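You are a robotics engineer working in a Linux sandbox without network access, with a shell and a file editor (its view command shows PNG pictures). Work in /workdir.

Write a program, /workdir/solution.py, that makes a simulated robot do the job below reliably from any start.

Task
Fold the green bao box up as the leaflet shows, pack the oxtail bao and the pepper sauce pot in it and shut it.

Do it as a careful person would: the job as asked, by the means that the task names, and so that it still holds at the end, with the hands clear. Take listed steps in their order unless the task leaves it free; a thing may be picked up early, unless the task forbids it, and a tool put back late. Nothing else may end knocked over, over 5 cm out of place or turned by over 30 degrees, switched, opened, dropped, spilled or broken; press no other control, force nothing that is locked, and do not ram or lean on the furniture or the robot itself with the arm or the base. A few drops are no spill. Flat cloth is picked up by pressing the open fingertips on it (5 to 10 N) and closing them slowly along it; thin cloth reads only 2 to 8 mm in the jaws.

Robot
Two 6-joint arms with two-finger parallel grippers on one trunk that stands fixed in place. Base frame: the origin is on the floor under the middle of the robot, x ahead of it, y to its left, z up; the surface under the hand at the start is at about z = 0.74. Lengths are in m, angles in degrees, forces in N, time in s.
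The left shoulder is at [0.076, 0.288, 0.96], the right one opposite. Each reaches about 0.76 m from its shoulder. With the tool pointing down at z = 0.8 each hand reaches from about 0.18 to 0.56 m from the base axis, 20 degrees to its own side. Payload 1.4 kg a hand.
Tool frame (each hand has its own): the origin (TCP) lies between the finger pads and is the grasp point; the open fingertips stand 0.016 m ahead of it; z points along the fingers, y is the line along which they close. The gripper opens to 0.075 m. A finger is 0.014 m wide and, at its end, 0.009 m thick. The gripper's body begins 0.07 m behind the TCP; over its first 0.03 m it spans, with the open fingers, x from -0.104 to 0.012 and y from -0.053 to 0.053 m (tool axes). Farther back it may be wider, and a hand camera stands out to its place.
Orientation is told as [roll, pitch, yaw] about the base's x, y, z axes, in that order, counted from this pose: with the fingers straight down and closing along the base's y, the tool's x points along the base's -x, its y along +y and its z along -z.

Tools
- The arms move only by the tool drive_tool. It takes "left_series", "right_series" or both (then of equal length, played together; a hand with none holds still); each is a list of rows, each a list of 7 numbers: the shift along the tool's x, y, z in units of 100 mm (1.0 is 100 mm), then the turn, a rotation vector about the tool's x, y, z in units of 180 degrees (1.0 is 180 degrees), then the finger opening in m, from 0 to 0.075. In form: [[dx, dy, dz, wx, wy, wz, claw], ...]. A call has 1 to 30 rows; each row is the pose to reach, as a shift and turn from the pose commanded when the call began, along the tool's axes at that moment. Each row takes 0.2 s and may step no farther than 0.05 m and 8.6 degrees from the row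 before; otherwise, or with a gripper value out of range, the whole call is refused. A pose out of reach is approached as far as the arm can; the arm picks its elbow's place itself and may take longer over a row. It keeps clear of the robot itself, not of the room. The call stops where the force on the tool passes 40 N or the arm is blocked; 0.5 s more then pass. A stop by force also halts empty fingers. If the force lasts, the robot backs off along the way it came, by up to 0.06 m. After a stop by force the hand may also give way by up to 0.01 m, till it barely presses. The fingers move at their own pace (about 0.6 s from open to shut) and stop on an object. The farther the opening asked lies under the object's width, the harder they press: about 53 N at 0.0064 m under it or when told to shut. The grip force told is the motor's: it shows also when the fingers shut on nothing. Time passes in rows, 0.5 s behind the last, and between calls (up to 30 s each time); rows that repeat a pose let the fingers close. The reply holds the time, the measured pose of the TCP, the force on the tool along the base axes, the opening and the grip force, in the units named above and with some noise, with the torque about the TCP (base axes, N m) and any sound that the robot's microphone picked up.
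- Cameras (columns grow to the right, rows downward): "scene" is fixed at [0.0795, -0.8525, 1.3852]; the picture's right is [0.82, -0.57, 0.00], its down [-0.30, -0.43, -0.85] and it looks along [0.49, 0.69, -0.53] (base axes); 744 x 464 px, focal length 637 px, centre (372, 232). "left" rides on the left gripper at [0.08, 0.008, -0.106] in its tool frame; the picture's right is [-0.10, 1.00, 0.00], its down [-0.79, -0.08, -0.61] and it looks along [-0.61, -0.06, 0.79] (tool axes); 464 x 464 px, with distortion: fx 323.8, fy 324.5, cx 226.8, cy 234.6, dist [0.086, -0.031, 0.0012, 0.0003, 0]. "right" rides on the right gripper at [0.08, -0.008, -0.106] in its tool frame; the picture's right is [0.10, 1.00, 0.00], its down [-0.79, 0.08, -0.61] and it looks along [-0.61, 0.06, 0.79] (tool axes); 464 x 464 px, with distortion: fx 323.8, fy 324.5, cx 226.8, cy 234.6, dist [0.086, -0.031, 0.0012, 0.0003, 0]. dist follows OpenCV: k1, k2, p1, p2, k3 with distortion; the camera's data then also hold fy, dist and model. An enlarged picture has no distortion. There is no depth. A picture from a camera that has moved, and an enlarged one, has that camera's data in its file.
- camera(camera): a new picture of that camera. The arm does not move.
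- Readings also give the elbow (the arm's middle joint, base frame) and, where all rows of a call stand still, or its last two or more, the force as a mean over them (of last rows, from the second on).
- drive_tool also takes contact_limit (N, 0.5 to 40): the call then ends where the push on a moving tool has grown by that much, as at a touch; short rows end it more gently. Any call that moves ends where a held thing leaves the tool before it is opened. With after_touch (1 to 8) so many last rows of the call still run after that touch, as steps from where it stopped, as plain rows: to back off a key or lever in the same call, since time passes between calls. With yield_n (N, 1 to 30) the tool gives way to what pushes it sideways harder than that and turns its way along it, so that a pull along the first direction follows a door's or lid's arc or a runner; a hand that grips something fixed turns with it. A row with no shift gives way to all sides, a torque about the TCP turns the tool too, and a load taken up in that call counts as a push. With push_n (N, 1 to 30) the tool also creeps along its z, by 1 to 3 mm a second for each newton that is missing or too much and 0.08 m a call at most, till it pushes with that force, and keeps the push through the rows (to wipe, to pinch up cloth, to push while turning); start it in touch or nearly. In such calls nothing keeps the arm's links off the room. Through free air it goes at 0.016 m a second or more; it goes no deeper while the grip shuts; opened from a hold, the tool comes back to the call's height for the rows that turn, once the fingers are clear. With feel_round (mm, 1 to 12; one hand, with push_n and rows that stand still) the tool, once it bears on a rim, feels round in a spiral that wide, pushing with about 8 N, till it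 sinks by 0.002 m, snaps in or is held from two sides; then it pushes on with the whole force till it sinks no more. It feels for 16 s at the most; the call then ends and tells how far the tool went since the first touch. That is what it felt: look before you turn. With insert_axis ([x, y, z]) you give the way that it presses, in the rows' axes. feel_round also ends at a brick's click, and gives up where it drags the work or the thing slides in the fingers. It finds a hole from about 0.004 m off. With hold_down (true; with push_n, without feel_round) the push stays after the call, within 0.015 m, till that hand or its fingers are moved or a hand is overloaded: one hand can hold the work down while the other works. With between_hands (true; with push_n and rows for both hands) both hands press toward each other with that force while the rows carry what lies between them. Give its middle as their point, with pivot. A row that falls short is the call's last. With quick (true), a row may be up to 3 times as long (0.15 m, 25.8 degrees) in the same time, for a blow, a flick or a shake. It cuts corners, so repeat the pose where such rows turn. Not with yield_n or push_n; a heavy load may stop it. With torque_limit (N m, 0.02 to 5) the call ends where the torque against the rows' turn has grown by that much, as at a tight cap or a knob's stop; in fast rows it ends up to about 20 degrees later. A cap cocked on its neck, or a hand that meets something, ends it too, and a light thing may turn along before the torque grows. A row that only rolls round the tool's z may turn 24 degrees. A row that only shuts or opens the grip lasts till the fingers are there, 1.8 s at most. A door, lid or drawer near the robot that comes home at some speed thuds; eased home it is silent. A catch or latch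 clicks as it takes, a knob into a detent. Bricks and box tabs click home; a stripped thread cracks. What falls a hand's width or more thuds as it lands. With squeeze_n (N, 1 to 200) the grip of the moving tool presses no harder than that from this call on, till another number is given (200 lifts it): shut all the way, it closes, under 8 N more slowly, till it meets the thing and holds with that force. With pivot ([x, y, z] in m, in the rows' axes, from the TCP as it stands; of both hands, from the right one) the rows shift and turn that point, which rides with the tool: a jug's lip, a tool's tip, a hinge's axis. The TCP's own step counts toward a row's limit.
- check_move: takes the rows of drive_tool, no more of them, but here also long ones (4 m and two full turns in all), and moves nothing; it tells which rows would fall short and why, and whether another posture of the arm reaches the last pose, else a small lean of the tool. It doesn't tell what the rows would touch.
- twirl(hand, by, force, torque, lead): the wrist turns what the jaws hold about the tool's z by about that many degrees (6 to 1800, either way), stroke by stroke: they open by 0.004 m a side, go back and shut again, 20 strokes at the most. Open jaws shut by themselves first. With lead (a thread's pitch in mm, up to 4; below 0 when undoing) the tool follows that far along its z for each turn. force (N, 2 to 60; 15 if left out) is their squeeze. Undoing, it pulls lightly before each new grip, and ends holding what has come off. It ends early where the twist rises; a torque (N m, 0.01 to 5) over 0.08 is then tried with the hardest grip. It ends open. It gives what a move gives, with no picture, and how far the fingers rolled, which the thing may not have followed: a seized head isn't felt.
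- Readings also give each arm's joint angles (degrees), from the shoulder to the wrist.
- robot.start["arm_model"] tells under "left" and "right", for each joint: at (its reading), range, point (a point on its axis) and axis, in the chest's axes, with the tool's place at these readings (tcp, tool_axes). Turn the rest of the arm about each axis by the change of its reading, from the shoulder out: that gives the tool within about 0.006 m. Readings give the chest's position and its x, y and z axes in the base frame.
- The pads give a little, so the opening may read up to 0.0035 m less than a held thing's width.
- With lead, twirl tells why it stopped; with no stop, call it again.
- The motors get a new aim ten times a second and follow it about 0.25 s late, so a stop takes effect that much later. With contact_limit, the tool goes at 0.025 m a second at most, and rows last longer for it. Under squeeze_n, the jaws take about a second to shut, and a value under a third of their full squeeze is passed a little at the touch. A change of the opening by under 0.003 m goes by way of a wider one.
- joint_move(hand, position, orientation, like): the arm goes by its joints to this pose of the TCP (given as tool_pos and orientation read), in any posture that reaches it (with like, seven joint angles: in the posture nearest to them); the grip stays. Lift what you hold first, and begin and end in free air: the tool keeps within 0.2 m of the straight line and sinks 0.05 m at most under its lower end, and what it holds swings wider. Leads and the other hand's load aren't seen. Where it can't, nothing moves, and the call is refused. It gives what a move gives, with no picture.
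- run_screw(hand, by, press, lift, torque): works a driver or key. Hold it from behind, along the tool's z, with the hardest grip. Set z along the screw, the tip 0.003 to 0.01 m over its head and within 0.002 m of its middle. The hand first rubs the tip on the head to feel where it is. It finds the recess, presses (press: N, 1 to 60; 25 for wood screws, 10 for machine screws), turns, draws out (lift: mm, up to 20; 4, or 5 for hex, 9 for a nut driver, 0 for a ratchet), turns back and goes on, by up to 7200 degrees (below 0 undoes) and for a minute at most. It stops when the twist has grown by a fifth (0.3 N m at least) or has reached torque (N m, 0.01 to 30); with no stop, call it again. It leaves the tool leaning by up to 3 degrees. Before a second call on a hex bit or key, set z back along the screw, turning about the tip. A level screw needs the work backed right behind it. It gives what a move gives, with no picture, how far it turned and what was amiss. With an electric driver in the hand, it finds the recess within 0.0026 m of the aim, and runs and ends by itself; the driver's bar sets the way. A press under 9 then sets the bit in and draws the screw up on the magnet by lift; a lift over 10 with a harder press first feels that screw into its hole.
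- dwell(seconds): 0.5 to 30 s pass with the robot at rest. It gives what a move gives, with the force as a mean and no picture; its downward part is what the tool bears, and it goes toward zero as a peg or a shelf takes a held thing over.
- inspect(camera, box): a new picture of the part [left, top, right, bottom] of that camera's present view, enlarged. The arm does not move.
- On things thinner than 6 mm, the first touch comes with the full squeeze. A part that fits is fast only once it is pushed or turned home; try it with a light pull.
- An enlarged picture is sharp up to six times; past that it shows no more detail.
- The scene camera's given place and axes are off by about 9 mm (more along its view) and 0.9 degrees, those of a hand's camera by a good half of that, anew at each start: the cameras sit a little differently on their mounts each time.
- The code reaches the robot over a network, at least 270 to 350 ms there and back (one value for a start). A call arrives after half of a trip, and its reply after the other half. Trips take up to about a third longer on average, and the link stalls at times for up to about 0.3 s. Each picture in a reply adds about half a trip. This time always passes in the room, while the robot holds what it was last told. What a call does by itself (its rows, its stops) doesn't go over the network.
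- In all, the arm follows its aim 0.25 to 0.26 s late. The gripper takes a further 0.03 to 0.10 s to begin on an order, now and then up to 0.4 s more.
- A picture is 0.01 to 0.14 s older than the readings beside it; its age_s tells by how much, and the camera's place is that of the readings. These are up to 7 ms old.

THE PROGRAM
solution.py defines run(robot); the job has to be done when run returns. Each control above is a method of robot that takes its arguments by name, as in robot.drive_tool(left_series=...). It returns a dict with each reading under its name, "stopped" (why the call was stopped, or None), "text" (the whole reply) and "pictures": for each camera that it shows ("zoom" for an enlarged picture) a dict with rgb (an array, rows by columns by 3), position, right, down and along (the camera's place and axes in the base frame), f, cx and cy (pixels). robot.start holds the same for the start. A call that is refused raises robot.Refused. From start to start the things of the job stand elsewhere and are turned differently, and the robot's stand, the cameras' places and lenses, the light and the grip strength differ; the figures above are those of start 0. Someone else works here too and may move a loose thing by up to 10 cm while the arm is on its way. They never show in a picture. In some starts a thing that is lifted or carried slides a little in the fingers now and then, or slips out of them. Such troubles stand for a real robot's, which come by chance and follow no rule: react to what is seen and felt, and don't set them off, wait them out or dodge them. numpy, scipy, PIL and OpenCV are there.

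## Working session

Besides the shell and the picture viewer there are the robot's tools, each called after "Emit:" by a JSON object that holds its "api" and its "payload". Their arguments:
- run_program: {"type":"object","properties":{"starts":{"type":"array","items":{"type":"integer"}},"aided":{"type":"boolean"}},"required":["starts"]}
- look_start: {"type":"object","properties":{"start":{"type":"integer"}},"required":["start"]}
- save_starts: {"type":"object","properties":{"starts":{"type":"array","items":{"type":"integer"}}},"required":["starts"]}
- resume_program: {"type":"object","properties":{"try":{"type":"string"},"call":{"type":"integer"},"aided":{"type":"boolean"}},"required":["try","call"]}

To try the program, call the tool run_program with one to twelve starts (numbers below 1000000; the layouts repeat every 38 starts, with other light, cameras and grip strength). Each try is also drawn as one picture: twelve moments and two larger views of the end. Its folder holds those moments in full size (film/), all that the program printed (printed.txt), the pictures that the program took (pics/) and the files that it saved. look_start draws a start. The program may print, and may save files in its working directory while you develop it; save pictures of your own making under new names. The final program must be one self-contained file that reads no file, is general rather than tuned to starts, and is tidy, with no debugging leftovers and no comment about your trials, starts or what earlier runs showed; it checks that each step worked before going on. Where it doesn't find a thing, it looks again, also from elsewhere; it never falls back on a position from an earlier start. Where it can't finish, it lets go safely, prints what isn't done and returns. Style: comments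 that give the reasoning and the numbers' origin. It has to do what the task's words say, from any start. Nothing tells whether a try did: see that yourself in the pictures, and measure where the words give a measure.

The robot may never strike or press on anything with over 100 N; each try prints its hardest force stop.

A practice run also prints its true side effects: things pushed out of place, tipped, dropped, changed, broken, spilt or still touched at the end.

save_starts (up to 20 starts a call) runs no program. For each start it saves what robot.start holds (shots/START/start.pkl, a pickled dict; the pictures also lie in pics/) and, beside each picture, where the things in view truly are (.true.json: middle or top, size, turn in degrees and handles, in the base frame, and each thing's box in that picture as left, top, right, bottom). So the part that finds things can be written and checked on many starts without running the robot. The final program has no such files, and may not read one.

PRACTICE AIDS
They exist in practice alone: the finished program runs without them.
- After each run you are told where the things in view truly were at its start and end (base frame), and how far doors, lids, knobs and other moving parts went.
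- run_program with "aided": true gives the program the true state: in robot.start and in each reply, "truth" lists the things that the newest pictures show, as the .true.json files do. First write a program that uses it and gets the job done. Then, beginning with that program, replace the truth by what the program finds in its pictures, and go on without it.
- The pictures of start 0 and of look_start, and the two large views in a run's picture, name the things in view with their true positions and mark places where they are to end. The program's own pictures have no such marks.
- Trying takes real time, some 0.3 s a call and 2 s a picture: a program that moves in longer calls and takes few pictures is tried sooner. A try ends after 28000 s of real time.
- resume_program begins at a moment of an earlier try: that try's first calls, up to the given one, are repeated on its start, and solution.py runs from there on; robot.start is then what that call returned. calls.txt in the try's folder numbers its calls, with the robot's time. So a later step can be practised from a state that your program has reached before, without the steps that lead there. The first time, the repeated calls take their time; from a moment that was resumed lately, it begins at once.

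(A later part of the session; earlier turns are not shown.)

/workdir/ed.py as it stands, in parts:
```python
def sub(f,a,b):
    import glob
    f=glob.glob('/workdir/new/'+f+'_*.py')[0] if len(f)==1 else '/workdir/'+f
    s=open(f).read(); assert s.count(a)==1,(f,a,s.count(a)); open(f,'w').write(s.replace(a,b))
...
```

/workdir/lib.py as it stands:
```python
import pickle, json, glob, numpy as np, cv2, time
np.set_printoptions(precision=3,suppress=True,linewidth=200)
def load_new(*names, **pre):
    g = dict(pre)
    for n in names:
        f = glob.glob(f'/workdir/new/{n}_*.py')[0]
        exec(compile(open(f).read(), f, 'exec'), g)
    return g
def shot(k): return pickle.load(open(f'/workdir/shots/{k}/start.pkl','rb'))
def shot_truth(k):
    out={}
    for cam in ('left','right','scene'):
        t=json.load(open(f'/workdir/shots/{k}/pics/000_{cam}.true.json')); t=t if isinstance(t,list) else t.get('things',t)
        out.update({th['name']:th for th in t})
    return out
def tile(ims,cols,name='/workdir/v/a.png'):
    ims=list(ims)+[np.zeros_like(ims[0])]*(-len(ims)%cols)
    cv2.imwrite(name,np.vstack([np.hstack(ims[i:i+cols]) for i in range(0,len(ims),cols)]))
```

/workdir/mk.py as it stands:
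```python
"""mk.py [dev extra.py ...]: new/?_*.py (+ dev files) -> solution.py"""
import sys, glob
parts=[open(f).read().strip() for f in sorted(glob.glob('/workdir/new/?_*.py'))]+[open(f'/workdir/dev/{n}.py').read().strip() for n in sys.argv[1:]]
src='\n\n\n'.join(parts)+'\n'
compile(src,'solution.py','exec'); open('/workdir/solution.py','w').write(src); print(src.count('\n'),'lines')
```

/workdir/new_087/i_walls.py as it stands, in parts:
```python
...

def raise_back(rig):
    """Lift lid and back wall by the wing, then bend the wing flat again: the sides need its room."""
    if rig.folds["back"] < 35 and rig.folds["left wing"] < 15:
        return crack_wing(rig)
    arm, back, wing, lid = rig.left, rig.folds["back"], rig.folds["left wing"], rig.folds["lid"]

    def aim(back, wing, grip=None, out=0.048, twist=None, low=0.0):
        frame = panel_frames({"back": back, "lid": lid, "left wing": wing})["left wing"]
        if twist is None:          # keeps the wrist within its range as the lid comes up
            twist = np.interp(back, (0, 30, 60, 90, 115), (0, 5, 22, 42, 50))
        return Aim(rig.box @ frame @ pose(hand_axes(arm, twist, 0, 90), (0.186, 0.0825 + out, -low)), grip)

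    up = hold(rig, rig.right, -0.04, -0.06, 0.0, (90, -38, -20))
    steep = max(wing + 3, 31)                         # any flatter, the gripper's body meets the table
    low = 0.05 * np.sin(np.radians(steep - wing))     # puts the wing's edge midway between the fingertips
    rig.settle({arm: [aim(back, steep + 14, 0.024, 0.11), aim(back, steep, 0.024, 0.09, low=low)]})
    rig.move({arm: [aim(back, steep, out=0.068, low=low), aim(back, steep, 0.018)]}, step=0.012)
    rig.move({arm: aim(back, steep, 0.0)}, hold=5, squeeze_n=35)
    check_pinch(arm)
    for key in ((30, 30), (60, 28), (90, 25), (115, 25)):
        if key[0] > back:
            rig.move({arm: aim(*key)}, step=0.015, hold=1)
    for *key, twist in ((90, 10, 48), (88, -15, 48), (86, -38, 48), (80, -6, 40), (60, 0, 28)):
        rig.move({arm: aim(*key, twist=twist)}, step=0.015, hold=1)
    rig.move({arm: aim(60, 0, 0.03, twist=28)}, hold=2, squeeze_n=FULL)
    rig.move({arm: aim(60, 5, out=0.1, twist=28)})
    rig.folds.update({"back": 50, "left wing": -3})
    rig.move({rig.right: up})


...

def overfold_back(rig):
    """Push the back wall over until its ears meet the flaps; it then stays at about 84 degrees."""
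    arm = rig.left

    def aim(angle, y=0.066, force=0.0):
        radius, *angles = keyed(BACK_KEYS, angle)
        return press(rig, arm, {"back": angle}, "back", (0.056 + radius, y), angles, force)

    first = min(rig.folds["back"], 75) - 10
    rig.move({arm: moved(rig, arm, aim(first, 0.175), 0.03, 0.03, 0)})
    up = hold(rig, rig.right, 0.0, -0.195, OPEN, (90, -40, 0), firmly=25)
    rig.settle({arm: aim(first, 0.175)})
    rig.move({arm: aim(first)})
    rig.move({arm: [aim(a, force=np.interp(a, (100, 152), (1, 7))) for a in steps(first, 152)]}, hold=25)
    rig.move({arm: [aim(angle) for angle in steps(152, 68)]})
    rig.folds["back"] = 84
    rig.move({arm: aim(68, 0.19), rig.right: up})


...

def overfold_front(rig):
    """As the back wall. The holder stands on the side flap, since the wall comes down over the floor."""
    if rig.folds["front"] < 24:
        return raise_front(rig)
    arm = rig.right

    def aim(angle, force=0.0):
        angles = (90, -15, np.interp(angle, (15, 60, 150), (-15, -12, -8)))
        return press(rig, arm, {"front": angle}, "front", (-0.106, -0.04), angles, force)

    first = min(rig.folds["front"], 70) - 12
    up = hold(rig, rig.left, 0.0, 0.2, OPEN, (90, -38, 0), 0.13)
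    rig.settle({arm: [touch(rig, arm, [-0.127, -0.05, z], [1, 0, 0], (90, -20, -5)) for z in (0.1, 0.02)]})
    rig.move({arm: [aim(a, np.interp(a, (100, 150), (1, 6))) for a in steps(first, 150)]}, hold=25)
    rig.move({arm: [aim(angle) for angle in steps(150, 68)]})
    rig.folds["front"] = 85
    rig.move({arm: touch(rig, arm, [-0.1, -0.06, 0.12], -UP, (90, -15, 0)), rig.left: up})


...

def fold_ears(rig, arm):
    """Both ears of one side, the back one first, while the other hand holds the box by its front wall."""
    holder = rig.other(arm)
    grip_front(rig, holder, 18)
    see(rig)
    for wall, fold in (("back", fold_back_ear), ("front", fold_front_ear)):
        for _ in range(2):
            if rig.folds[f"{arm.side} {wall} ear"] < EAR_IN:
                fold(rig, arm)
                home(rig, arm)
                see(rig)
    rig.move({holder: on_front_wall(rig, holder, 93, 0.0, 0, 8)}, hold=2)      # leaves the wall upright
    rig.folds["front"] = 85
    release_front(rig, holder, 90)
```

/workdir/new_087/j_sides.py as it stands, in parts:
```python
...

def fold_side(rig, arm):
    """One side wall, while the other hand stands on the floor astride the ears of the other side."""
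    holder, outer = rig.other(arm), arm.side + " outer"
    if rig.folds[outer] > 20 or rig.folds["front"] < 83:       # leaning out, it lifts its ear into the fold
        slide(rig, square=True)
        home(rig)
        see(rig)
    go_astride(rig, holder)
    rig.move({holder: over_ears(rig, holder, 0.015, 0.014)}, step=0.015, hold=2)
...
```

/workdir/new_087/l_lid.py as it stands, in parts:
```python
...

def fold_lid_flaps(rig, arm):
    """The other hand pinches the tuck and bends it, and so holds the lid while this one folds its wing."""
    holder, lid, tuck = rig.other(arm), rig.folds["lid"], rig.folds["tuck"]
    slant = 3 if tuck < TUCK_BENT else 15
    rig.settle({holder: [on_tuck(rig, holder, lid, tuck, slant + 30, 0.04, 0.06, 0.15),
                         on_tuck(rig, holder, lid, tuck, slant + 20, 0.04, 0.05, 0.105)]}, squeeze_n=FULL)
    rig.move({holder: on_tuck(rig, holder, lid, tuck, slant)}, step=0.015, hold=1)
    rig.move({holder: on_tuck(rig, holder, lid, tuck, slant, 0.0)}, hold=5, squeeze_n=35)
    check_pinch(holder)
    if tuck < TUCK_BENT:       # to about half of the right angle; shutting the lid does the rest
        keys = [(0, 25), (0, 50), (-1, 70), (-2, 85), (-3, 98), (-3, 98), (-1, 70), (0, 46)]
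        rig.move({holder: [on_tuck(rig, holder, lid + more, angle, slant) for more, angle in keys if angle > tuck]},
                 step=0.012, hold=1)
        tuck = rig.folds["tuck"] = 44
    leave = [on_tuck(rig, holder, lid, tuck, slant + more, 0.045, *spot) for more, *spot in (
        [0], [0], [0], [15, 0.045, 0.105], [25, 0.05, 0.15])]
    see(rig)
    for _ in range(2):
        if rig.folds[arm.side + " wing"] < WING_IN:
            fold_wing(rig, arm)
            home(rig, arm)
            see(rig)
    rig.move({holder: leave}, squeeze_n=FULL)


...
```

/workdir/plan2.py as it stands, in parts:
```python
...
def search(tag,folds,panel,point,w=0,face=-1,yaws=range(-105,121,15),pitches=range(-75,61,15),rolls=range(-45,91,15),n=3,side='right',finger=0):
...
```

```bash
cd /workdir; cat > t_lidlog.py <<'EOF'
import glob,re,sys
for f in sorted(glob.glob(sys.argv[1] if sys.argv[1:] else 'runs/08[2-7]*/log.txt')):
    lid=tuck=0; box=None; on=False; out=[]
    for line in open(f):
        if line.startswith('#'):
            m=re.search(r' lid=(-?\d+)',line); lid=int(m[1]) if m else lid
            m=re.search(r' tuck=(-?\d+)',line); tuck=int(m[1]) if m else tuck
            m=re.search(r'box\((-?\d+),',line); box=int(m[1]) if m else box
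            if on and len(out)<12: out.append('%d/%d%s'%(lid,tuck,'(%+d)'%(box-b0) if abs(box-b0)>2 and m else ''))
        if line.startswith('== shut_lid'): on=True; out=[]; b0=box
        if on and line.startswith('== FAULT'): out.append('F')
        if on and line.startswith('==   see'): on=False; print(f[5:-8],' '.join(out))
EOF
python3 t_lidlog.py
```

```text
082_start10 0/42 0/42 4/49 4/67 10/85 18/108 37/120 55/120 67/110(+4) 75/98 75/98 75/98
082_start15 1/42 1/42 4/47 4/66 9/90 16/113 35/123 54/123 68/117 73/119 73/98 76/98
082_start18 -1/42 2/42 6/48 6/66 10/89 18/114 38/123 57/123 69/113(+4) 75/104 75/98 75/98
082_start19 1/44 1/44 8/48 8/66 12/85 21/104 44/110(+4) 63/101(+7) 72/101(+6) 76/98 79/98 79/96(+4)
083_start38 1/43 1/43 6/51 6/66 10/88 18/110 37/121 55/121 70/112 76/110 78/99 78/99
083_start41 2/43 2/43 6/50 6/68 10/86 19/109 40/121 58/121 72/110(+5) 78/99 78/99 80/99
083_start43 -1/42 1/42 6/48 6/67 8/90 19/108 38/117 58/117 71/103(+5) 77/100 79/100(+3) 79/100
083_start45 1/44 1/44 7/50 7/67 11/86 20/109 38/121 56/121 70/109 76/104 78/99 78/99
083_start49 2/40 2/40 2/49 5/67 8/90 15/116 33/126 52/126 67/123 72/123 72/101 76/101
083_start50 -1/42 2/42 4/48 4/66 9/86 16/112 35/123 55/123 69/117(+3) 75/106 78/100(+5) 78/100
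084_start39 1/44 1/44 6/47 6/67 10/88 18/112 39/122 56/122 68/110 76/101 78/101 78/99
084_start44 2/44 2/44 5/48 5/65 11/86 17/112 35/125 54/125 68/118 73/114 76/101 76/101
084_start47 2/43 2/43 5/48 5/66 8/89 16/110 36/123 54/123 68/112(+4) 73/107 73/101 77/101
084_start51 0/43 0/43 4/48 4/67 8/90 15/113 32/129 51/129 65/126 70/122 70/102 74/102
084_start55 -1/44 2/44 5/48 5/64 11/86 18/110 37/124 55/122 68/116 72/116 75/101 77/101(-3)
084_start78 1/44 1/44 5/48 5/68 11/86 18/110 38/118 56/118 70/107(+4) 75/100 78/100 78/100
084_start84 1/43 1/43 7/48 7/66 11/86 18/111 39/123 56/123 69/113(+3) 77/99(+5) 77/99 77/99
085_start48 1/44 3/44 7/50 7/69 12/87 22/107 42/115 60/115 72/106(+3) 78/98 78/98 78/98
085_start52 0/43 3/43 7/48 7/70 10/90 19/112 38/120 57/120 69/111 74/106 78/99 78/99
085_start53 2/40 2/40 7/47 7/65 12/87 19/110 39/119 54/123 68/108 75/104 78/99 78/99
085_start54 1/40 1/40 5/46 5/66 10/86 18/110 37/120 56/120 69/114 75/104 77/99 77/99
085_start57 1/43 3/43 7/48 7/65 13/84 20/110 38/117 56/128 70/114(+3) 75/110 77/100 77/100
085_start76 0/45 0/45 4/50 4/69 9/89 17/111 37/120 54/127 69/118 73/123 76/100 76/100(-4)
086_start42 F 2/40 4/40 4/52 6/66 6/66 20/68 42/68 57/66 69/66 77/56(+5) 77/42(+7)
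086_start42 54/32 54/38 59/42 64/45 68/45(+10) 71/45(+17) 71/45 74/45 81/45(+19) 81/45 81/42 81/42
086_start42 56/33 56/37 62/41 66/44 70/44(+12) 73/44(+18) 73/44(+20) 73/44 81/44 81/44 81/44 81/44
086_start42 56/32 56/37 62/43 66/43(+5) 71/45(+12) 73/45(+19) 73/45(+21) 73/45 80/45 80/45(+23) 80/42 82/42
086_start79 1/44 4/44 7/49 7/69 13/86 22/108(+3) 43/112 61/112(+5) 73/102 77/100 80/100 80/98(+3)
086_start80 F 1/43 1/43 5/49 5/66 10/90 17/112 37/121 56/121 68/115 68/115 40/71
086_start80 40/71 42/77 42/77 50/80(+5) 50/80(+18) 53/80(+23) 65/80 74/74 78/70 78/70 81/70 81/-4
086_start80 55/22 55/29 63/36 68/38 72/38(+10) 76/38(+14) 76/38 76/38 84/38(+16) 84/38 79/36 79/36
086_start80 58/21 58/28 66/34 70/34(+4) 75/34(+7) 78/34(+12) 78/34 78/34 84/34 84/34 78/34 80/34
086_start81 1/42 4/42 8/64 12/84 20/108 40/118 58/118 72/106(+4) 78/99 78/99 78/99 78/86
086_start82 1/39 1/39 6/48 6/66 10/87 18/110 38/119 57/119 70/113 76/100(+5) 76/98 79/98
086_start83 F 1/44 1/44 6/49 6/66 11/88 19/111 38/124 38/124 20/71(-7) 20/71 20/71
086_start83 20/71 20/75 20/77 22/95 22/108(+5) 40/117 57/117 69/111(+7) 74/100 74/100 77/100 77/86(+5)
086_start86 2/43 2/43 6/49 6/67 10/87 18/110 38/123 57/123 70/119 73/112 77/101 77/101
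087_start77 1/43 1/43 6/47 6/65 11/89 19/112 38/121 55/121 67/113 73/113 75/100 77/100
087_start85 F 2/43 2/43 5/49 5/62 7/64 17/68 39/64 56/60 68/60 75/57 73/43
087_start85 -3/34 0/34 7/39 11/45 16/70 39/57(+17) 58/49(+21) 71/46 78/46 78/46 78/43 78/43(+20)
087_start87 F 1/42 -2/42(+4) -4/42 -4/42 -4/42(+20) -1/34 -1/34 -1/34 -1/63(+23) -1/67 2/78
087_start87 40/53 42/55 42/55 46/62 50/62(+12) 54/62(+23) 56/62(+31) 65/59 74/54 78/54 78/54(+37) 78/54(+43)
087_start87 52/54 55/54 55/54 60/58 66/58(+9) 70/58(+13) 72/53 72/53 80/53 80/53 78/53 81/53
087_start88 1/44 1/44 4/50 4/71 9/90 16/112 36/125 55/125 68/122 75/109 77/100 77/100
087_start89 F -2/42 1/42 6/47 6/61 10/61 22/66 43/63 59/63 71/63 78/57 78/42
087_start91 F 2/43 2/43 6/47 6/67 9/90 18/110 39/120 56/120 71/114(+3) 71/103(+6) 71/103
087_start91 71/103 71/87(-3) 92/87 92/87
```

```bash
cd /workdir; for r in runs/08[4-7]_*; do echo -n "${r:5}: "; awk '/ t=[0-9]+ real/ && !/DONE|FAILED/{s=$2; if($3=="left")s=s"L"; if($3=="right")s=s"R"; printf "%s ", s} /FAULT /{printf "[F] "} /RETREAT/{printf "[R] "}' $r/sum.txt | sed 's/raise_back/rb/g; s/overfold_back/ob/g; s/overfold_front/of/g; s/fold_ears/e/g; s/fold_side/s/g; s/fold_lid_flaps/w/g; s/shut_lid/lid/g; s/drag/d/g'; echo; done
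```

```text
084_start39: d rb rb ob d of of eR eL sL sR slide slide wL wR lid 
084_start42: d rb rb ob d of of eR eL sL sR [R] slide wL [R] wL [R] wL [R] [R] 
084_start44: d d rb rb ob d of of eR eL sL sR slide slide wL wR lid 
084_start47: d d rb rb ob d of of eR eL sL sR slide wL wR lid 
084_start51: d d d rb rb ob d of of eR eL sL sR slide slide wL wR lid 
084_start55: d d d d rb rb ob d of of eR eL sL sR slide wL wR lid 
084_start78: d d rb rb ob d d of of eR eL sL sR slide wL wR lid 
084_start84: d d d d d rb rb ob d of of eR eL sL sR slide wL wR lid 
085_start42: d [R] [R] [R] 
085_start48: d rb rb ob d d of of eR eL sL sR slide wL wR lid 
085_start52: d rb rb ob d of of eR eL sL sR slide wL wR lid 
085_start53: [R] d rb rb ob d of of eR eL sL sR slide slide wL wR lid 
085_start54: d rb rb ob d of of eR eL sL sR slide wL wR lid 
085_start56: [R] d rb rb ob d d of of eR eL sL [R] slide sL sL sL [R] 
085_start57: d rb rb ob d of of eR eL sL sR slide wL wR lid 
085_start76: d rb rb ob d of of eR eL sL sR slide wL wR lid 
086_start42: [R] d rb rb ob d of of eR [F] [R] d eR eL sL [F] [R] slide sL sR slide wL wR lid [F] lid lid lid [R] 
086_start79: d d d d rb rb ob d of [F] [R] d of of eR eL sL sR [R] [F] [R] [R] [R] slide wL [F] [R] wL wL wR lid 
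086_start80: [R] d rb rb ob d of of eR eL sL [F] sL sR [R] slide wL wR lid [F] [R] lid lid lid [R] 
086_start81: [R] d rb [F] [R] rb rb [R] rb [R] d rb [R] rb ob d of of eR [F] [R] d eR eL sL sR [R] [F] [R] slide wL wR wR lid 
086_start82: [R] d d rb rb ob d d of of eR eL sL sR [F] [R] slide sR slide wL [F] [R] wL wR lid 
086_start83: d rb rb ob d d of of eR eL sL [F] [R] sL sR slide wL wR lid [F] [R] lid 
086_start85: d d d d d d d d [R] 
086_start86: d rb rb ob d of of eR eL sL [F] [R] d sL sR [F] [R] [R] [F] [R] slide wL wR lid 
087_start77: d rb rb ob d of of eR eL sL sR slide slide wL wR lid 
087_start85: d d rb rb ob d of of eR eL sL sR [R] [F] [R] slide wL wR lid [F] reopen_lid slide wL lid reopen_lid reopen_lid [R] [R] 
087_start87: d d rb rb ob d of of eR eL sL sR [F] [R] slide slide wL wR lid [F] lid lid reopen_lid reopen_lid [R] 
087_start88: d d rb rb ob d d of of eR eL sL sR [F] [R] slide wL wR lid 
087_start89: d d d d rb rb ob d of of eR eL sL sR slide wL wR slide lid [F] reopen_lid reopen_lid [R] 
087_start90: d rb rb ob [F] [R] d [R] 
087_start91: d rb rb ob d of of eR eL sL sR slide wL wR lid [F] [R] lid 
087_start92: d rb rb ob d of of eR eL sL sR slide [F] [R] [R] [R] [R] [R] [R] [R] 
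```

```bash
cd /workdir; cp new_086/l_lid.py new/l_lid.py; cp new_086/m_run.py new/m_run.py; cat > e1.py <<'EOF'
from ed import sub, between
sub('l','TUCK_BENT = 33\n','TUCK_BENT = 33     # once bent, it rests at about 44 degrees\n')
sub('l','if first_lid > 64 and first_tuck > 88:       # the tuck is inside the front wall already','if first_lid > 64 and first_tuck > 60:       # the tuck is inside the front wall already')
sub('m','> 172, shut_lid)','> 172,\n           shut_lid, tries=3)')
EOF
python3 e1.py; cat new/c_view.py new/f_survey.py
```

```text
# ---------------------------------------------------------------- pictures

def grown(mask, pixels):
    return cv2.dilate(mask.astype(np.uint8), np.ones((2 * pixels + 1,) * 2, np.uint8)) > 0


def sample(image, uv, outside=0.0):
    uv = np.asarray(uv, np.float32)
    return cv2.remap(image.astype(np.float32, copy=False), uv[..., 0], uv[..., 1], cv2.INTER_LINEAR,
                     borderMode=cv2.BORDER_CONSTANT, borderValue=(outside,) * 3)


def told_camera(picture):
    axes = np.array([picture[key] for key in ("right", "down", "along")]).T
    return pose(Rotation.from_matrix(axes).as_matrix(), picture["position"])


class View:
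    """A picture freed of lens distortion, its camera's true pose, and what the robot hides in it."""

    def __init__(self, picture, camera, hulls=(), play=0.005):
        self.camera = camera
        self.play = play             # by how many radians the camera may look past its pose
        self.f = np.array([picture["f"], picture.get("fy", picture["f"])])
        self.centre = np.array([picture["cx"], picture["cy"]]) - 0.5      # pixel centres at whole numbers
        lens = np.array([[self.f[0], 0, self.centre[0]], [0, self.f[1], self.centre[1]], [0, 0, 1]])
        distortion = np.array(picture.get("dist", np.zeros(5)), float)
        self.rgb = cv2.undistort(picture["rgb"].astype(np.float32), lens, distortion)
        self.light = self.rgb.mean(2)
        self.green = self.rgb[..., 1] - 0.5 * (self.rgb[..., 0] + self.rgb[..., 2])
        # Green lies 0.3 to 0.6 of the brightness over red and blue on the card, 0.06 at most on grey.
        red, green, blue = cv2.split(cv2.GaussianBlur(self.rgb, (0, 0), 0.8))
        self.card = (green - np.maximum(red, blue) > 0.09 * green + 2) & (self.light > 0)
        robot = np.zeros(self.light.shape, np.uint8)
        for hull in hulls:
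            if apply(inv(camera), hull)[:, 2].min() > 0.02:
                cv2.fillConvexPoly(robot, cv2.convexHull(self.pixels(hull).astype(np.int32)), 1)
        border = cv2.undistort(np.ones_like(self.light), lens, distortion) < 0.99
        self.blocked = grown((grown(robot, max(8, int(0.008 * self.f[0]))) & ~self.card) | border, 2)

    def pixels(self, P, camera=None):
        """Where points of the base frame show."""
        Q = apply(inv(self.camera if camera is None else camera), P)
        return np.clip(Q[..., :2] / np.maximum(Q[..., 2:], 1e-3), -9, 9) * self.f + self.centre

    def from_above(self, image, height, low, high, cell):
        """An image laid onto a level plane (rows along x, columns along y), and where it is known."""
        xs, ys = (np.arange(a, b, cell) for a, b in zip(low, high))
        uv = self.pixels(np.stack(np.meshgrid(xs, ys, [TABLE + height], indexing="ij"), -1)[:, :, 0])
        return sample(image, uv), sample(self.blocked, uv, 1.0) < 0.5


def find_blank(view, turns):
    """The pose of the flat blank that best covers the green in a view, and the share that agrees."""
    cell, low = 0.005, np.array([-0.15, -0.75])
    card, known = view.from_above(view.card, 0, low, (1.0, 0.85), cell)
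    evidence = ((2 * card - 1) * known).astype(np.float32)
    grid = np.stack(np.meshgrid(*[np.arange(-64, 65) * cell] * 2, [0], indexing="ij"), -1)[:, :, 0]
    best = (-np.inf,)
    for turn in turns:
        shape = panel_at(grid @ rz(turn)) >= 0
        template = (2.0 * shape - grown(shape, 5)).astype(np.float32)
        _, score, _, (column, row) = cv2.minMaxLoc(cv2.matchTemplate(evidence, template, cv2.TM_CCORR))
        if score > best[0]:
            shown = (np.abs(template) * known[row:row + 129, column:column + 129]).sum()
            best = (score, lying(*(low + (np.array([row, column]) + 64) * cell), turn),
                    score / max(shown, 0.5 * np.abs(template).sum()))
    return best[1:]


def find_edges(view, uv, normals, reach, strength):
    """Search along normals for the strongest edge: its offset in pixels, and its strength."""
    offsets = np.arange(-reach - 1, reach + 1.01, 0.5)
    line = uv[:, None] + normals[:, None] * offsets[:, None]
    found = np.where(sample(view.blocked, line, 1.0) > 0, 0, strength(line))
    peak = np.argmax((found * (1 - 0.4 * (offsets / reach) ** 2))[:, 2:-2], 1) + 2
    near = peak[:, None] + np.arange(-2, 3)
    values = np.take_along_axis(found, near, 1)
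    weights = np.maximum(values - 0.6 * values[:, 2:3], 0) + 1e-9
    return (weights * offsets[near]).sum(1) / weights.sum(1), values[:, 2]


def image_normals(uv, ahead):
    along = ahead - uv
    length = np.linalg.norm(along, axis=1) + 1e-9
    return along[:, ::-1] * [1, -1] / length[:, None], length


def fit_camera(view, box):
    """Set a view's camera to the pose from which the flat blank's outline fits; gives the points that do."""
    points = apply(box, RIMS.point[RIMS.outline] + UP * CARD / 2)
    ahead, out = (points + 0.2 * v[RIMS.outline] @ box[:3, :3].T for v in (RIMS.along, 0.004 * RIMS.out))
    first, x = view.camera, np.zeros(6)
    for reach in (22, 12, 6, 3, 3):
        uv = view.pixels(points)
        normals = image_normals(uv, view.pixels(ahead))[0]
        normals *= np.sign((normals * (view.pixels(out) - uv)).sum(1))[:, None]
        offset, step = find_edges(view, uv, normals, reach, lambda line: (
            sample(view.green, line - normals[:, None]) - sample(view.green, line + normals[:, None])))
        good = step > 8
        wanted = (uv * normals).sum(1) + offset

        def misses(x):
            shown = view.pixels(points, first @ pose(rot(x[3:]), x[:3]))
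            return np.r_[((shown * normals).sum(1) - wanted)[good], x / spread * reach * 0.2]

        spread = np.array([0.01] * 3 + [0.06] * 3)
        fit = least_squares(misses, x, loss="cauchy", f_scale=max(0.5, reach / 6), x_scale=spread)
        x = fit.x
        view.camera = first @ pose(rot(x[3:]), x[:3])
    return int((np.abs(fit.fun[:-6]) < 1).sum())


def find_item(view, item, low, high):
    """The item's pose, and how much of its oval shows an edge with the item's tint inside.

    The table may be lighter or darker than the item, so of the brightness only the edge's line counts.
    Slopes as gentle as a shadow's are taken out.
    """
    cell = 0.0015
    logs, known = view.from_above(np.log(view.rgb + 15), item.height, low, high, cell)

    def slope(image, blur, wide, faint):       # as a complex number, of length 1 on a clear edge
        rows, columns = np.gradient(cv2.GaussianBlur(image, (0, 0), blur) - cv2.GaussianBlur(image, (0, 0), wide))
        return (rows + 1j * columns) / np.sqrt(rows ** 2 + columns ** 2 + faint ** 2) * ~grown(~known, 3)

    tint, light = 0.4 * slope(logs @ item.tint, 1.3, 6, 0.008), 0.6 * slope(logs.mean(2), 0.8, 3, 0.01) ** 2
    maps = [cv2.GaussianBlur(part.astype(np.float32), (0, 0), 0.8) for z in (tint, light) for part in (z.real, z.imag)]
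    circle = np.exp(1j * np.linspace(0, 2 * np.pi, 96, endpoint=False))
    long, short = np.array(item.half_axes) / cell
    best = (-1, None)
    for turn in np.arange(0, 180, 180 if item.round else 4):
        turned = np.exp(1j * np.radians(turn))
        rim = (long * circle.real + 1j * short * circle.imag) * turned
        inward = -np.exp(1j * np.angle(short * circle.real + 1j * long * circle.imag)) * turned
        cells, score = tuple(np.round([rim.real + 30, rim.imag + 30]).astype(int)), 0
        for image, wanted in zip(maps, (inward.real, inward.imag, (inward ** 2).real, (inward ** 2).imag)):
            kernel = np.zeros((61, 61), np.float32)
            np.add.at(kernel, cells, wanted / len(rim))
            score = score + cv2.filter2D(image, -1, kernel, borderType=cv2.BORDER_CONSTANT)
        _, top, _, (column, row) = cv2.minMaxLoc(score)
        if top > best[0]:
            best = top, pose(rz(turn), np.r_[np.array(low) + np.array([row, column]) * cell, TABLE])
    return best[1], best[0]
# ---------------------------------------------------------------- calibration on the flat blank

# Fingertip places round the blank's middle (x, outward, height) and angles, like those of the work.
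SURVEY = [(-0.03, 0.10, 0.12, 0, 0, 15), (-0.03, 0.06, 0.11, 50, 0, 0), (-0.01, 0.07, 0.09, 90, -15, -10),
          (0.03, 0.05, 0.10, 90, -20, 25), (-0.03, 0.0, 0.10, 40, -15, 25), (-0.03, 0.02, 0.10, 0, -25, 0),
          (0.01, 0.02, 0.12, 0, -5, 40), (-0.03, 0.10, 0.10, -45, 0, 0), (0.03, 0.10, 0.08, 0, 10, 20)]
FLAT_CORNERS = corners((-0.125, 0.295), (-0.23, 0.23), [0])


def aside(rig, arm):
    """A pose out at the arm's side: farther back only if the arm would else be in the scene camera's way."""
    middle = corners(np.linspace(0.25, 0.65, 7), np.linspace(-0.2, 0.25, 7), [TABLE])
    sights = np.linspace(middle, rig.robot.start["pictures"]["scene"]["position"], 60)

    def hidden(T):
        joints = np.r_[arm.forward(arm.inverse(T, arm.zero))[1], [T[:3, 3]]]
        links = np.linspace(joints[:-1], joints[1:], 8).reshape(-1, 3)
        return max(np.mean(cKDTree(links).query(sights)[0].min(0) < 0.07), 0.15)

    return min((hand_at(arm, (x, arm.sign * y, TABLE + 0.19), (yaw, 0, 0))
                for x, y, yaw in ((0.15, 0.53, -30), (0.0, 0.53, -70), (-0.08, 0.5, -90))), key=hidden)


def lookout(arm, y, yaw=0):
    """As high as the wrist lets a hand look down from, `y` to its own side."""
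    return hand_at(arm, (0.29, arm.sign * y, TABLE + 0.205), (yaw, 2, 0))


def find_tip(light, guess):
    """The pixel of a fingertip's end, in a picture in which the finger is the darkest thing."""
    x0, y0 = np.round(guess).astype(int) - 36
    patch = cv2.resize(light[y0:y0 + 72, x0:x0 + 72], None, fx=4, fy=4, interpolation=cv2.INTER_CUBIC)
    level = 0.5 * (np.percentile(patch, 4) + np.percentile(patch[:100], 20))
    labels = cv2.connectedComponents((patch < level).astype(np.uint8))[1]
    foot = labels[-1][labels[-1] > 0]
    if not len(foot):
        return np.full(2, np.nan)
    rows, columns = np.nonzero(labels == np.bincount(foot).argmax())
    top = rows.min()
    if top == 0:
        return np.full(2, np.nan)
    return np.array([x0 + (columns[np.abs(rows - top - 10) <= 4].mean() + 0.5) / 4, y0 + top / 4]) - 0.5


class Shot:
    """A hand's picture of the flat blank: the camera's pose in the blank's frame, and the arm's readings."""

    def __init__(self, arm, view, box, weight):
        self.arm, self.view, self.camera, self.weight = arm, view, inv(box) @ view.camera, weight
        self.q, self.width, self.loads = arm.q, arm.width, arm.loads(arm.q)
        self.tool = inv(arm.forward(arm.q)[0]) @ arm.read


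def calibrate(rig, surveys):
    """Fit the joints' errors, the cameras' mounts and the blank's places to [(blank's pose, shots), ...].

    Gives the last place of the blank and the share of its shots that the fit explains.
    """
    fingers = []
    for arm in rig.arms:
        own = [shot for _, shots in surveys for shot in shots if shot.arm is arm]
        if len(own) > 4:       # the fingers stand still in the pictures while all else moves
            ends = corners([0.006], np.array([-1, 1]) * (own[-1].width / 2 + 0.001), [0.0142])
            light = np.median([shot.view.light for shot in own], 0).astype(np.float32)
            tips = [find_tip(light, guess) for guess in own[0].view.pixels(ends, arm.told_mount)]
            fingers.append((arm, own[0].view, ends, np.array(tips)))
    # How far each unknown may be off: the mount, then each joint's offset, give and play.
    spread = np.r_[[0.005] * 3, [0.01] * 3, np.radians([0.7, 0.7, 0.7, 2, 1, 2]),
                   np.radians([1e-3, 0.3, 1, 1, 1, 1e-3]), np.radians([1e-3, 0.3, 0.1, 0.25, 0.25, 0.25])]
    spread = np.r_[spread, spread, [0.02, 0.02, 0.05] * len(surveys)]

    def unpack(x):
        for arm, own in zip(rig.arms, x[:48].reshape(2, -1)):
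            arm.mount, arm.error = arm.told_mount @ pose(rot(own[3:6]), own[:3]), own[6:].reshape(3, 6)
        return [lying(box[0, 3] + dx, box[1, 3] + dy, heading(box) + np.degrees(turn))
                for (box, _), (dx, dy, turn) in zip(surveys, x[48:].reshape(-1, 3))]

    def misses(x):
        places, result = unpack(x), [x / spread]
        for arm, view, ends, tips in fingers:
            result.append(np.nan_to_num(view.pixels(ends, arm.mount) - tips).ravel() / 0.4)
        for place, (_, shots) in zip(places, surveys):
            for shot in shots:
                T = shot.arm.forward(shot.q + (shot.arm.error * shot.loads).sum(0))[0] @ shot.tool
                shown = place @ shot.camera @ inv(shot.arm.mount)
                result.append(shot.weight * np.r_[(shown[:3, 3] - T[:3, 3]) / 0.0007,
                                                  rotvec(shown[:3, :3] @ T[:3, :3].T) / 0.003])
        return np.concatenate(result)

    fit = least_squares(misses, np.zeros(len(spread)), x_scale=spread, loss="soft_l1", f_scale=2, max_nfev=8)
    fit = least_squares(misses, fit.x, x_scale=spread, loss="cauchy", f_scale=2.5, max_nfev=6)
    last = fit.fun[-6 * len(surveys[-1][1]):].reshape(-1, 6)
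    return unpack(fit.x)[-1], np.mean(np.abs(last).max(1) < 6)


def align(view, box, turns):
    """Set a view's camera to the pose from which it sees the flat blank at `box`; tells whether that fits."""
    view.camera = box @ inv(find_blank(view, turns)[0]) @ view.camera
    return fit_camera(view, box) > 120        # of some 450 points on the outline


def locate_blank(rig):
    """The flat blank's pose to a few centimetres, from the scene camera or else from a hand's."""
    for arm in [None] + rig.arms:
        if arm:
            rig.swing({arm: lookout(arm, 0.06)})
        box, share = find_blank(rig.look(arm) if arm else rig.look_down(), range(-180, 180, 4))
        if arm:
            rig.swing({arm: aside(rig, arm)})
        if share > 0.7:
            return box
    raise Failure("the flat blank was not found")


def survey_shots(rig, arm, box, first):
    """One hand's shots of the flat blank. The first time, a shot from high up gives a rough calibration."""
    shots = []
    middle = np.array([max(box[0, 3], 0.36), arm.sign * max(arm.sign * box[1, 3], -0.09), TABLE])      # in reach
    poses = [(hand_at(arm, middle + [x, arm.sign * y, z], angles), 1) for x, y, z, *angles in SURVEY]
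    if first:
        rig.swing({arm: lookout(arm, max(arm.sign * box[1, 3] + 0.06, 0))})
        view = rig.look(arm)
        if align(view, box, heading(box) + np.arange(-12, 13, 3)):
            shots.append(Shot(arm, view, box, 1))
            box = calibrate(rig, [(box, shots)])[0]
    else:
        poses.append((beside(arm), 2))       # the box is looked at from there
    for target, weight in poses:
        if arm.margin(target) > 4:
            rig.swing({arm: target})
            view = rig.look(arm)
            if fit_camera(view, box) > 60:
                shots.append(Shot(arm, view, box, weight))
    rig.swing({arm: aside(rig, arm)})
    return shots


def survey(rig, earlier=()):
    """Calibrate both arms and the scene camera on the flat blank, which must lie still meanwhile."""
    rig.swing({arm: aside(rig, arm) for arm in rig.arms})
    for _ in range(3):
        box = locate_blank(rig)

        def scene_in_blank():
            view = rig.look_down(apply(box, FLAT_CORNERS))
            told = inv(rig.scene_fix) @ view.camera
            fits = align(view, box, heading(box) + np.arange(-12, 13, 3))
            return inv(box) @ view.camera @ inv(told) if fits else None

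        before = scene_in_blank()
        shots = [survey_shots(rig, arm, box, not earlier) for arm in rig.arms]
        after = scene_in_blank()
        shifted = before is not None and (after is None or gap(inv(before), inv(after))[0] > 0.004)
        if shifted or min(map(len, shots)) < 5:
            continue
        rig.box, explained = calibrate(rig, [*earlier, (box, shots[0] + shots[1])])
        if explained > 0.8:
            if after is not None:
                rig.scene_fix, rig.scene_known = rig.box @ after, True
            return [*earlier, (rig.box, shots[0] + shots[1])]
    raise Failure("the arms could not be calibrated on the blank")
```

```bash
cd /workdir; python3 mk.py; rm -rf new_088; cp -r new new_088; wc -l solution.py; grep -n -i -E "spy|fault|open\(|pickle|truth" solution.py | head; python3 -c "import ast;ast.parse(open('solution.py').read());print('ok')"; timeout 500 python3 dry2.py 0 0 0 | tail -15
```

```text
1952 lines
1952 solution.py
639:    more.setdefault("push", force * frame[:3, 2])
ok
#22 {'left trunk': '-21 j5[0.12 0.2  1.02]'} raise_back:71 < fold_back_wall:18
   103 s
== fold the front wall up
   55 s
== fold the ears in
   109 s
== fold and lock the side walls
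   203 s
== pack the bao and the pot
   65 s
== fold the lid's wings and tuck
#210 right margin 2 joint 4 row 16/24  fold_lid_flaps:46 < fold_wings:54
   63 s
== shut the lid
   30 s
```

Emit:
{"api": "run_program", "payload": {"starts": [20,21,22,23,24,25,26,27,28,29,30,31]}}

```text
start 20: the program ran to its end; ended at 1281 s after 585 calls; force stops 0; side effects: none; picture: runs/088_start20/film.png
truly, at the start (base frame, m): green bao box middle [0.303, -0.011, 0.741], turned -58.0 degrees; oxtail bao middle [0.463, 0.335, 0.761], turned -36.0 degrees; green bao box inside top [0.306, -0.009, 0.742], turned -58.0 degrees; pepper sauce pot middle [0.242, -0.326, 0.756], turned 163.0 degrees; green bao box left back ear middle [0.318, 0.132, 0.741], turned to 0.0 degrees (shut 90.0, open 0.0); green bao box left outer wall middle [0.237, 0.095, 0.741], turned to -0.0 degrees (shut 90.0, open 0.0); green bao box left wall top middle [0.219, 0.126, 0.741], turned to 0.0 degrees (shut 90.0, open 0.0); green bao box left lid wing middle [0.398, 0.174, 0.741], turned to 0.0 degrees (shut 90.0, open 0.0); green bao box back wall middle [0.379, 0.036, 0.741], turned to -0.0 degrees (shut 90.0, open 0.0); green bao box left inner wall middle [0.2, 0.156, 0.741], turned to 0.0 degrees (shut 90.0, open 0.0); green bao box right front ear middle [0.287, -0.153, 0.741], turned to -0.0 degrees (shut 90.0, open 0.0); green bao box lid middle [0.454, 0.082, 0.741], turned to -0.0 degrees (shut 90.0, open 0.0); green bao box right outer wall middle [0.368, -0.117, 0.741], turned to -0.0 degrees (shut 90.0, open 0.0); green bao box right wall top middle [0.386, -0.147, 0.741], turned to 0.0 degrees (shut 90.0, open 0.0); green bao box left front ear middle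 [0.168, 0.04, 0.741], turned to -0.0 degrees (shut 90.0, open 0.0); green bao box right inner wall middle [0.405, -0.178, 0.741], turned to 0.0 degrees (shut 90.0, open 0.0)
truly, at the end (base frame, m): green bao box middle [0.415, -0.008, 0.741], turned -93.0 degrees; green bao box right wall top middle [0.41, -0.097, 0.808], turned to 87.9 degrees (shut 90.0, open 0.0); green bao box left wall top middle [0.419, 0.08, 0.808], turned to 84.9 degrees (shut 90.0, open 0.0); green bao box right outer wall middle [0.41, -0.099, 0.775], turned to 89.6 degrees (shut 90.0, open 0.0); green bao box right lid wing middle [0.412, -0.091, 0.782], turned to 90.2 degrees (shut 90.0, open 0.0); green bao box right front ear middle [0.379, -0.095, 0.773], turned to 89.5 degrees (shut 90.0, open 0.0); green bao box right inner wall middle [0.41, -0.094, 0.775], turned to 91.4 degrees (shut 90.0, open 0.0); green bao box left outer wall middle [0.42, 0.083, 0.775], turned to 89.6 degrees (shut 90.0, open 0.0); green bao box left lid wing middle [0.42, 0.074, 0.782], turned to 89.5 degrees (shut 90.0, open 0.0); green bao box left inner wall middle [0.419, 0.078, 0.775], turned to 94.5 degrees (shut 90.0, open 0.0); green bao box lid middle [0.416, -0.008, 0.807], turned to 91.3 degrees (shut 90.0, open 0.0); green bao box tuck flap middle [0.361, -0.005, 0.776], turned to 88.3 degrees (shut 90.0, open 0.0); green bao box front wall middle [0.359, -0.005, 0.774], turned to 89.9 degrees (shut 90.0, open 0.0); green bao box back wall middle [0.471, -0.011, 0.775], turned to 89.7 degrees (shut 90.0, open 0.0); leaflet middle [0.686, -0.267, 0.873], turned -79.0 degrees
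truly, parts that move: green bao box left back ear turns from 90 (shut) to 0 (open) degrees: 0 at the start, -16.8 to 165.2 on the way, 89.5 at the end; green bao box left outer wall turns from 90 (shut) to 0 (open) degrees: -0 at the start, -0.7 to 90.4 on the way, 89.6 at the end; green bao box left wall top turns from 90 (shut) to 0 (open) degrees: 0 at the start, -0.4 to 87.6 on the way, 84.9 at the end; green bao box left lid wing turns from 90 (shut) to 0 (open) degrees: 0 at the start, -38 to 165.3 on the way, 89.5 at the end; green bao box back wall turns from 90 (shut) to 0 (open) degrees: -0 at the start, -0 to 148.2 on the way, 89.7 at the end; green bao box left inner wall turns from 90 (shut) to 0 (open) degrees: 0 at the start, 0 to 136.8 on the way, 94.5 at the end; green bao box right front ear turns from 90 (shut) to 0 (open) degrees: -0 at the start, -9.9 to 165.8 on the way, 89.5 at the end; green bao box lid turns from 90 (shut) to 0 (open) degrees: -0 at the start, -2.6 to 91.3 on the way, 91.3 at the end
The box is folded, packed and shut.

start 21: the program ran to its end; ended at 1205 s after 537 calls; force stops 0; side effects: none; picture: runs/088_start21/film.png
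truly, at the start (base frame, m): green bao box middle [0.36, 0.265, 0.741], turned -121.0 degrees; oxtail bao middle [0.291, 0.527, 0.761], turned -71.0 degrees; green bao box inside top [0.364, 0.263, 0.742], turned -121.0 degrees; pepper sauce pot middle [0.253, -0.108, 0.756], turned 48.0 degrees; green bao box right inner wall middle [0.259, 0.097, 0.741], turned to 0.0 degrees (shut 90.0, open 0.0); green bao box right wall top middle [0.277, 0.128, 0.741], turned to 0.0 degrees (shut 90.0, open 0.0); green bao box right outer wall middle [0.296, 0.158, 0.741], turned to -0.0 degrees (shut 90.0, open 0.0); green bao box right back ear middle [0.377, 0.122, 0.741], turned to 0.0 degrees (shut 90.0, open 0.0); green bao box right front ear middle [0.226, 0.213, 0.741], turned to -0.0 degrees (shut 90.0, open 0.0); green bao box right lid wing middle [0.457, 0.08, 0.741], turned to 0.0 degrees (shut 90.0, open 0.0); green bao box back wall middle [0.437, 0.219, 0.741], turned to -0.0 degrees (shut 90.0, open 0.0); green bao box left front ear middle [0.344, 0.407, 0.741], turned to -0.0 degrees (shut 90.0, open 0.0); green bao box front wall middle [0.284, 0.311, 0.741], turned to 0.0 degrees (shut 90.0, open 0.0); green bao box lid middle [0.513, 0.173, 0.741], turned to -0.0 degrees (shut 90.0, open 0.0); green bao box tuck flap middle [0.585, 0.129, 0.741], turned to -0.0 degrees (shut 90.0, open 0.0); green bao box left inner wall middle [0.461, 0.432, 0.741], turned to 0.0 degrees (shut 90.0, open 0.0)
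truly, at the end (base frame, m): green bao box middle [0.406, -0.007, 0.741], turned -90.0 degrees; green bao box right wall top middle [0.406, -0.096, 0.808], turned to 88.4 degrees (shut 90.0, open 0.0); green bao box left wall top middle [0.406, 0.082, 0.808], turned to 86.0 degrees (shut 90.0, open 0.0); green bao box left outer wall middle [0.406, 0.084, 0.775], turned to 89.6 degrees (shut 90.0, open 0.0); green bao box right outer wall middle [0.406, -0.098, 0.775], turned to 89.6 degrees (shut 90.0, open 0.0); green bao box left lid wing middle [0.408, 0.076, 0.781], turned to 89.2 degrees (shut 90.0, open 0.0); green bao box left inner wall middle [0.406, 0.079, 0.775], turned to 93.4 degrees (shut 90.0, open 0.0); green bao box right inner wall middle [0.406, -0.093, 0.775], turned to 91.0 degrees (shut 90.0, open 0.0); green bao box left front ear middle [0.375, 0.082, 0.773], turned to 89.5 degrees (shut 90.0, open 0.0); green bao box lid middle [0.407, -0.007, 0.806], turned to 92.1 degrees (shut 90.0, open 0.0); green bao box front wall middle [0.35, -0.007, 0.774], turned to 89.8 degrees (shut 90.0, open 0.0); green bao box tuck flap middle [0.352, -0.007, 0.773], turned to 87.5 degrees (shut 90.0, open 0.0); green bao box back wall middle [0.462, -0.007, 0.775], turned to 90.1 degrees (shut 90.0, open 0.0); leaflet middle [0.684, -0.25, 0.873], turned -77.0 degrees; square allspice jar middle [0.495, -0.62, 0.79], turned -82.0 degrees
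truly, parts that move: green bao box right inner wall turns from 90 (shut) to 0 (open) degrees: 0 at the start, -0.3 to 108 on the way, 91 at the end; green bao box right wall top turns from 90 (shut) to 0 (open) degrees: 0 at the start, -0.7 to 96.3 on the way, 88.4 at the end; green bao box right outer wall turns from 90 (shut) to 0 (open) degrees: -0 at the start, -3.3 to 90.1 on the way, 89.6 at the end; green bao box right back ear turns from 90 (shut) to 0 (open) degrees: 0 at the start, -16.6 to 162.6 on the way, 89.5 at the end; green bao box right front ear turns from 90 (shut) to 0 (open) degrees: -0 at the start, -7.1 to 166.3 on the way, 89.5 at the end; green bao box right lid wing turns from 90 (shut) to 0 (open) degrees: 0 at the start, -1.5 to 165.4 on the way, 89.2 at the end; green bao box back wall turns from 90 (shut) to 0 (open) degrees: -0 at the start, -0 to 148.2 on the way, 90.1 at the end; green bao box left front ear turns from 90 (shut) to 0 (open) degrees: -0 at the start, -7.1 to 164.1 on the way, 89.5 at the end
The box is folded, packed and shut.

start 22: the program ran to its end; ended at 1153 s after 514 calls; force stops 0; side effects: none; picture: runs/088_start22/film.png
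truly, at the start (base frame, m): green bao box middle [0.308, -0.06, 0.741], turned -101.0 degrees; oxtail bao middle [0.388, 0.359, 0.761], turned 161.0 degrees; green bao box inside top [0.312, -0.061, 0.742], turned -101.0 degrees; pepper sauce pot middle [0.463, -0.314, 0.756], turned 2.0 degrees; green bao box left inner wall middle [0.345, 0.132, 0.741], turned to 0.0 degrees (shut 90.0, open 0.0); green bao box left wall top middle [0.338, 0.097, 0.741], turned to 0.0 degrees (shut 90.0, open 0.0); green bao box left outer wall middle [0.331, 0.062, 0.741], turned to -0.0 degrees (shut 90.0, open 0.0); green bao box left front ear middle [0.243, 0.067, 0.741], turned to -0.0 degrees (shut 90.0, open 0.0); green bao box left back ear middle [0.416, 0.035, 0.741], turned to 0.0 degrees (shut 90.0, open 0.0); green bao box front wall middle [0.221, -0.044, 0.741], turned to 0.0 degrees (shut 90.0, open 0.0); green bao box back wall middle [0.396, -0.077, 0.741], turned to -0.0 degrees (shut 90.0, open 0.0); green bao box left lid wing middle [0.504, 0.013, 0.741], turned to 0.0 degrees (shut 90.0, open 0.0); green bao box lid middle [0.483, -0.093, 0.741], turned to -0.0 degrees (shut 90.0, open 0.0); square allspice jar middle [0.495, -0.82, 0.79], turned -82.0 degrees; green bao box right inner wall middle [0.272, -0.253, 0.741], turned to 0.0 degrees (shut 90.0, open 0.0); green bao box right front ear middle [0.201, -0.155, 0.741], turned to -0.0 degrees (shut 90.0, open 0.0)
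truly, at the end (base frame, m): green bao box middle [0.404, -0.002, 0.741], turned -91.0 degrees; green bao box left wall top middle [0.406, 0.087, 0.808], turned to 84.2 degrees (shut 90.0, open 0.0); green bao box right wall top middle [0.403, -0.091, 0.808], turned to 88.8 degrees (shut 90.0, open 0.0); green bao box left outer wall middle [0.406, 0.089, 0.775], turned to 89.6 degrees (shut 90.0, open 0.0); green bao box right outer wall middle [0.403, -0.093, 0.775], turned to 89.6 degrees (shut 90.0, open 0.0); green bao box left lid wing middle [0.408, 0.081, 0.781], turned to 90.1 degrees (shut 90.0, open 0.0); green bao box left inner wall middle [0.406, 0.084, 0.776], turned to 95.2 degrees (shut 90.0, open 0.0); green bao box right lid wing middle [0.405, -0.085, 0.781], turned to 89.2 degrees (shut 90.0, open 0.0); green bao box right front ear middle [0.371, -0.09, 0.773], turned to 89.5 degrees (shut 90.0, open 0.0); green bao box right inner wall middle [0.403, -0.088, 0.775], turned to 90.6 degrees (shut 90.0, open 0.0); green bao box lid middle [0.406, -0.002, 0.806], turned to 92.8 degrees (shut 90.0, open 0.0); green bao box front wall middle [0.348, -0.001, 0.774], turned to 89.6 degrees (shut 90.0, open 0.0); green bao box tuck flap middle [0.351, -0.001, 0.773], turned to 86.7 degrees (shut 90.0, open 0.0); green bao box back wall middle [0.461, -0.003, 0.775], turned to 89.3 degrees (shut 90.0, open 0.0); leaflet middle [0.685, -0.408, 0.873], turned -97.0 degrees
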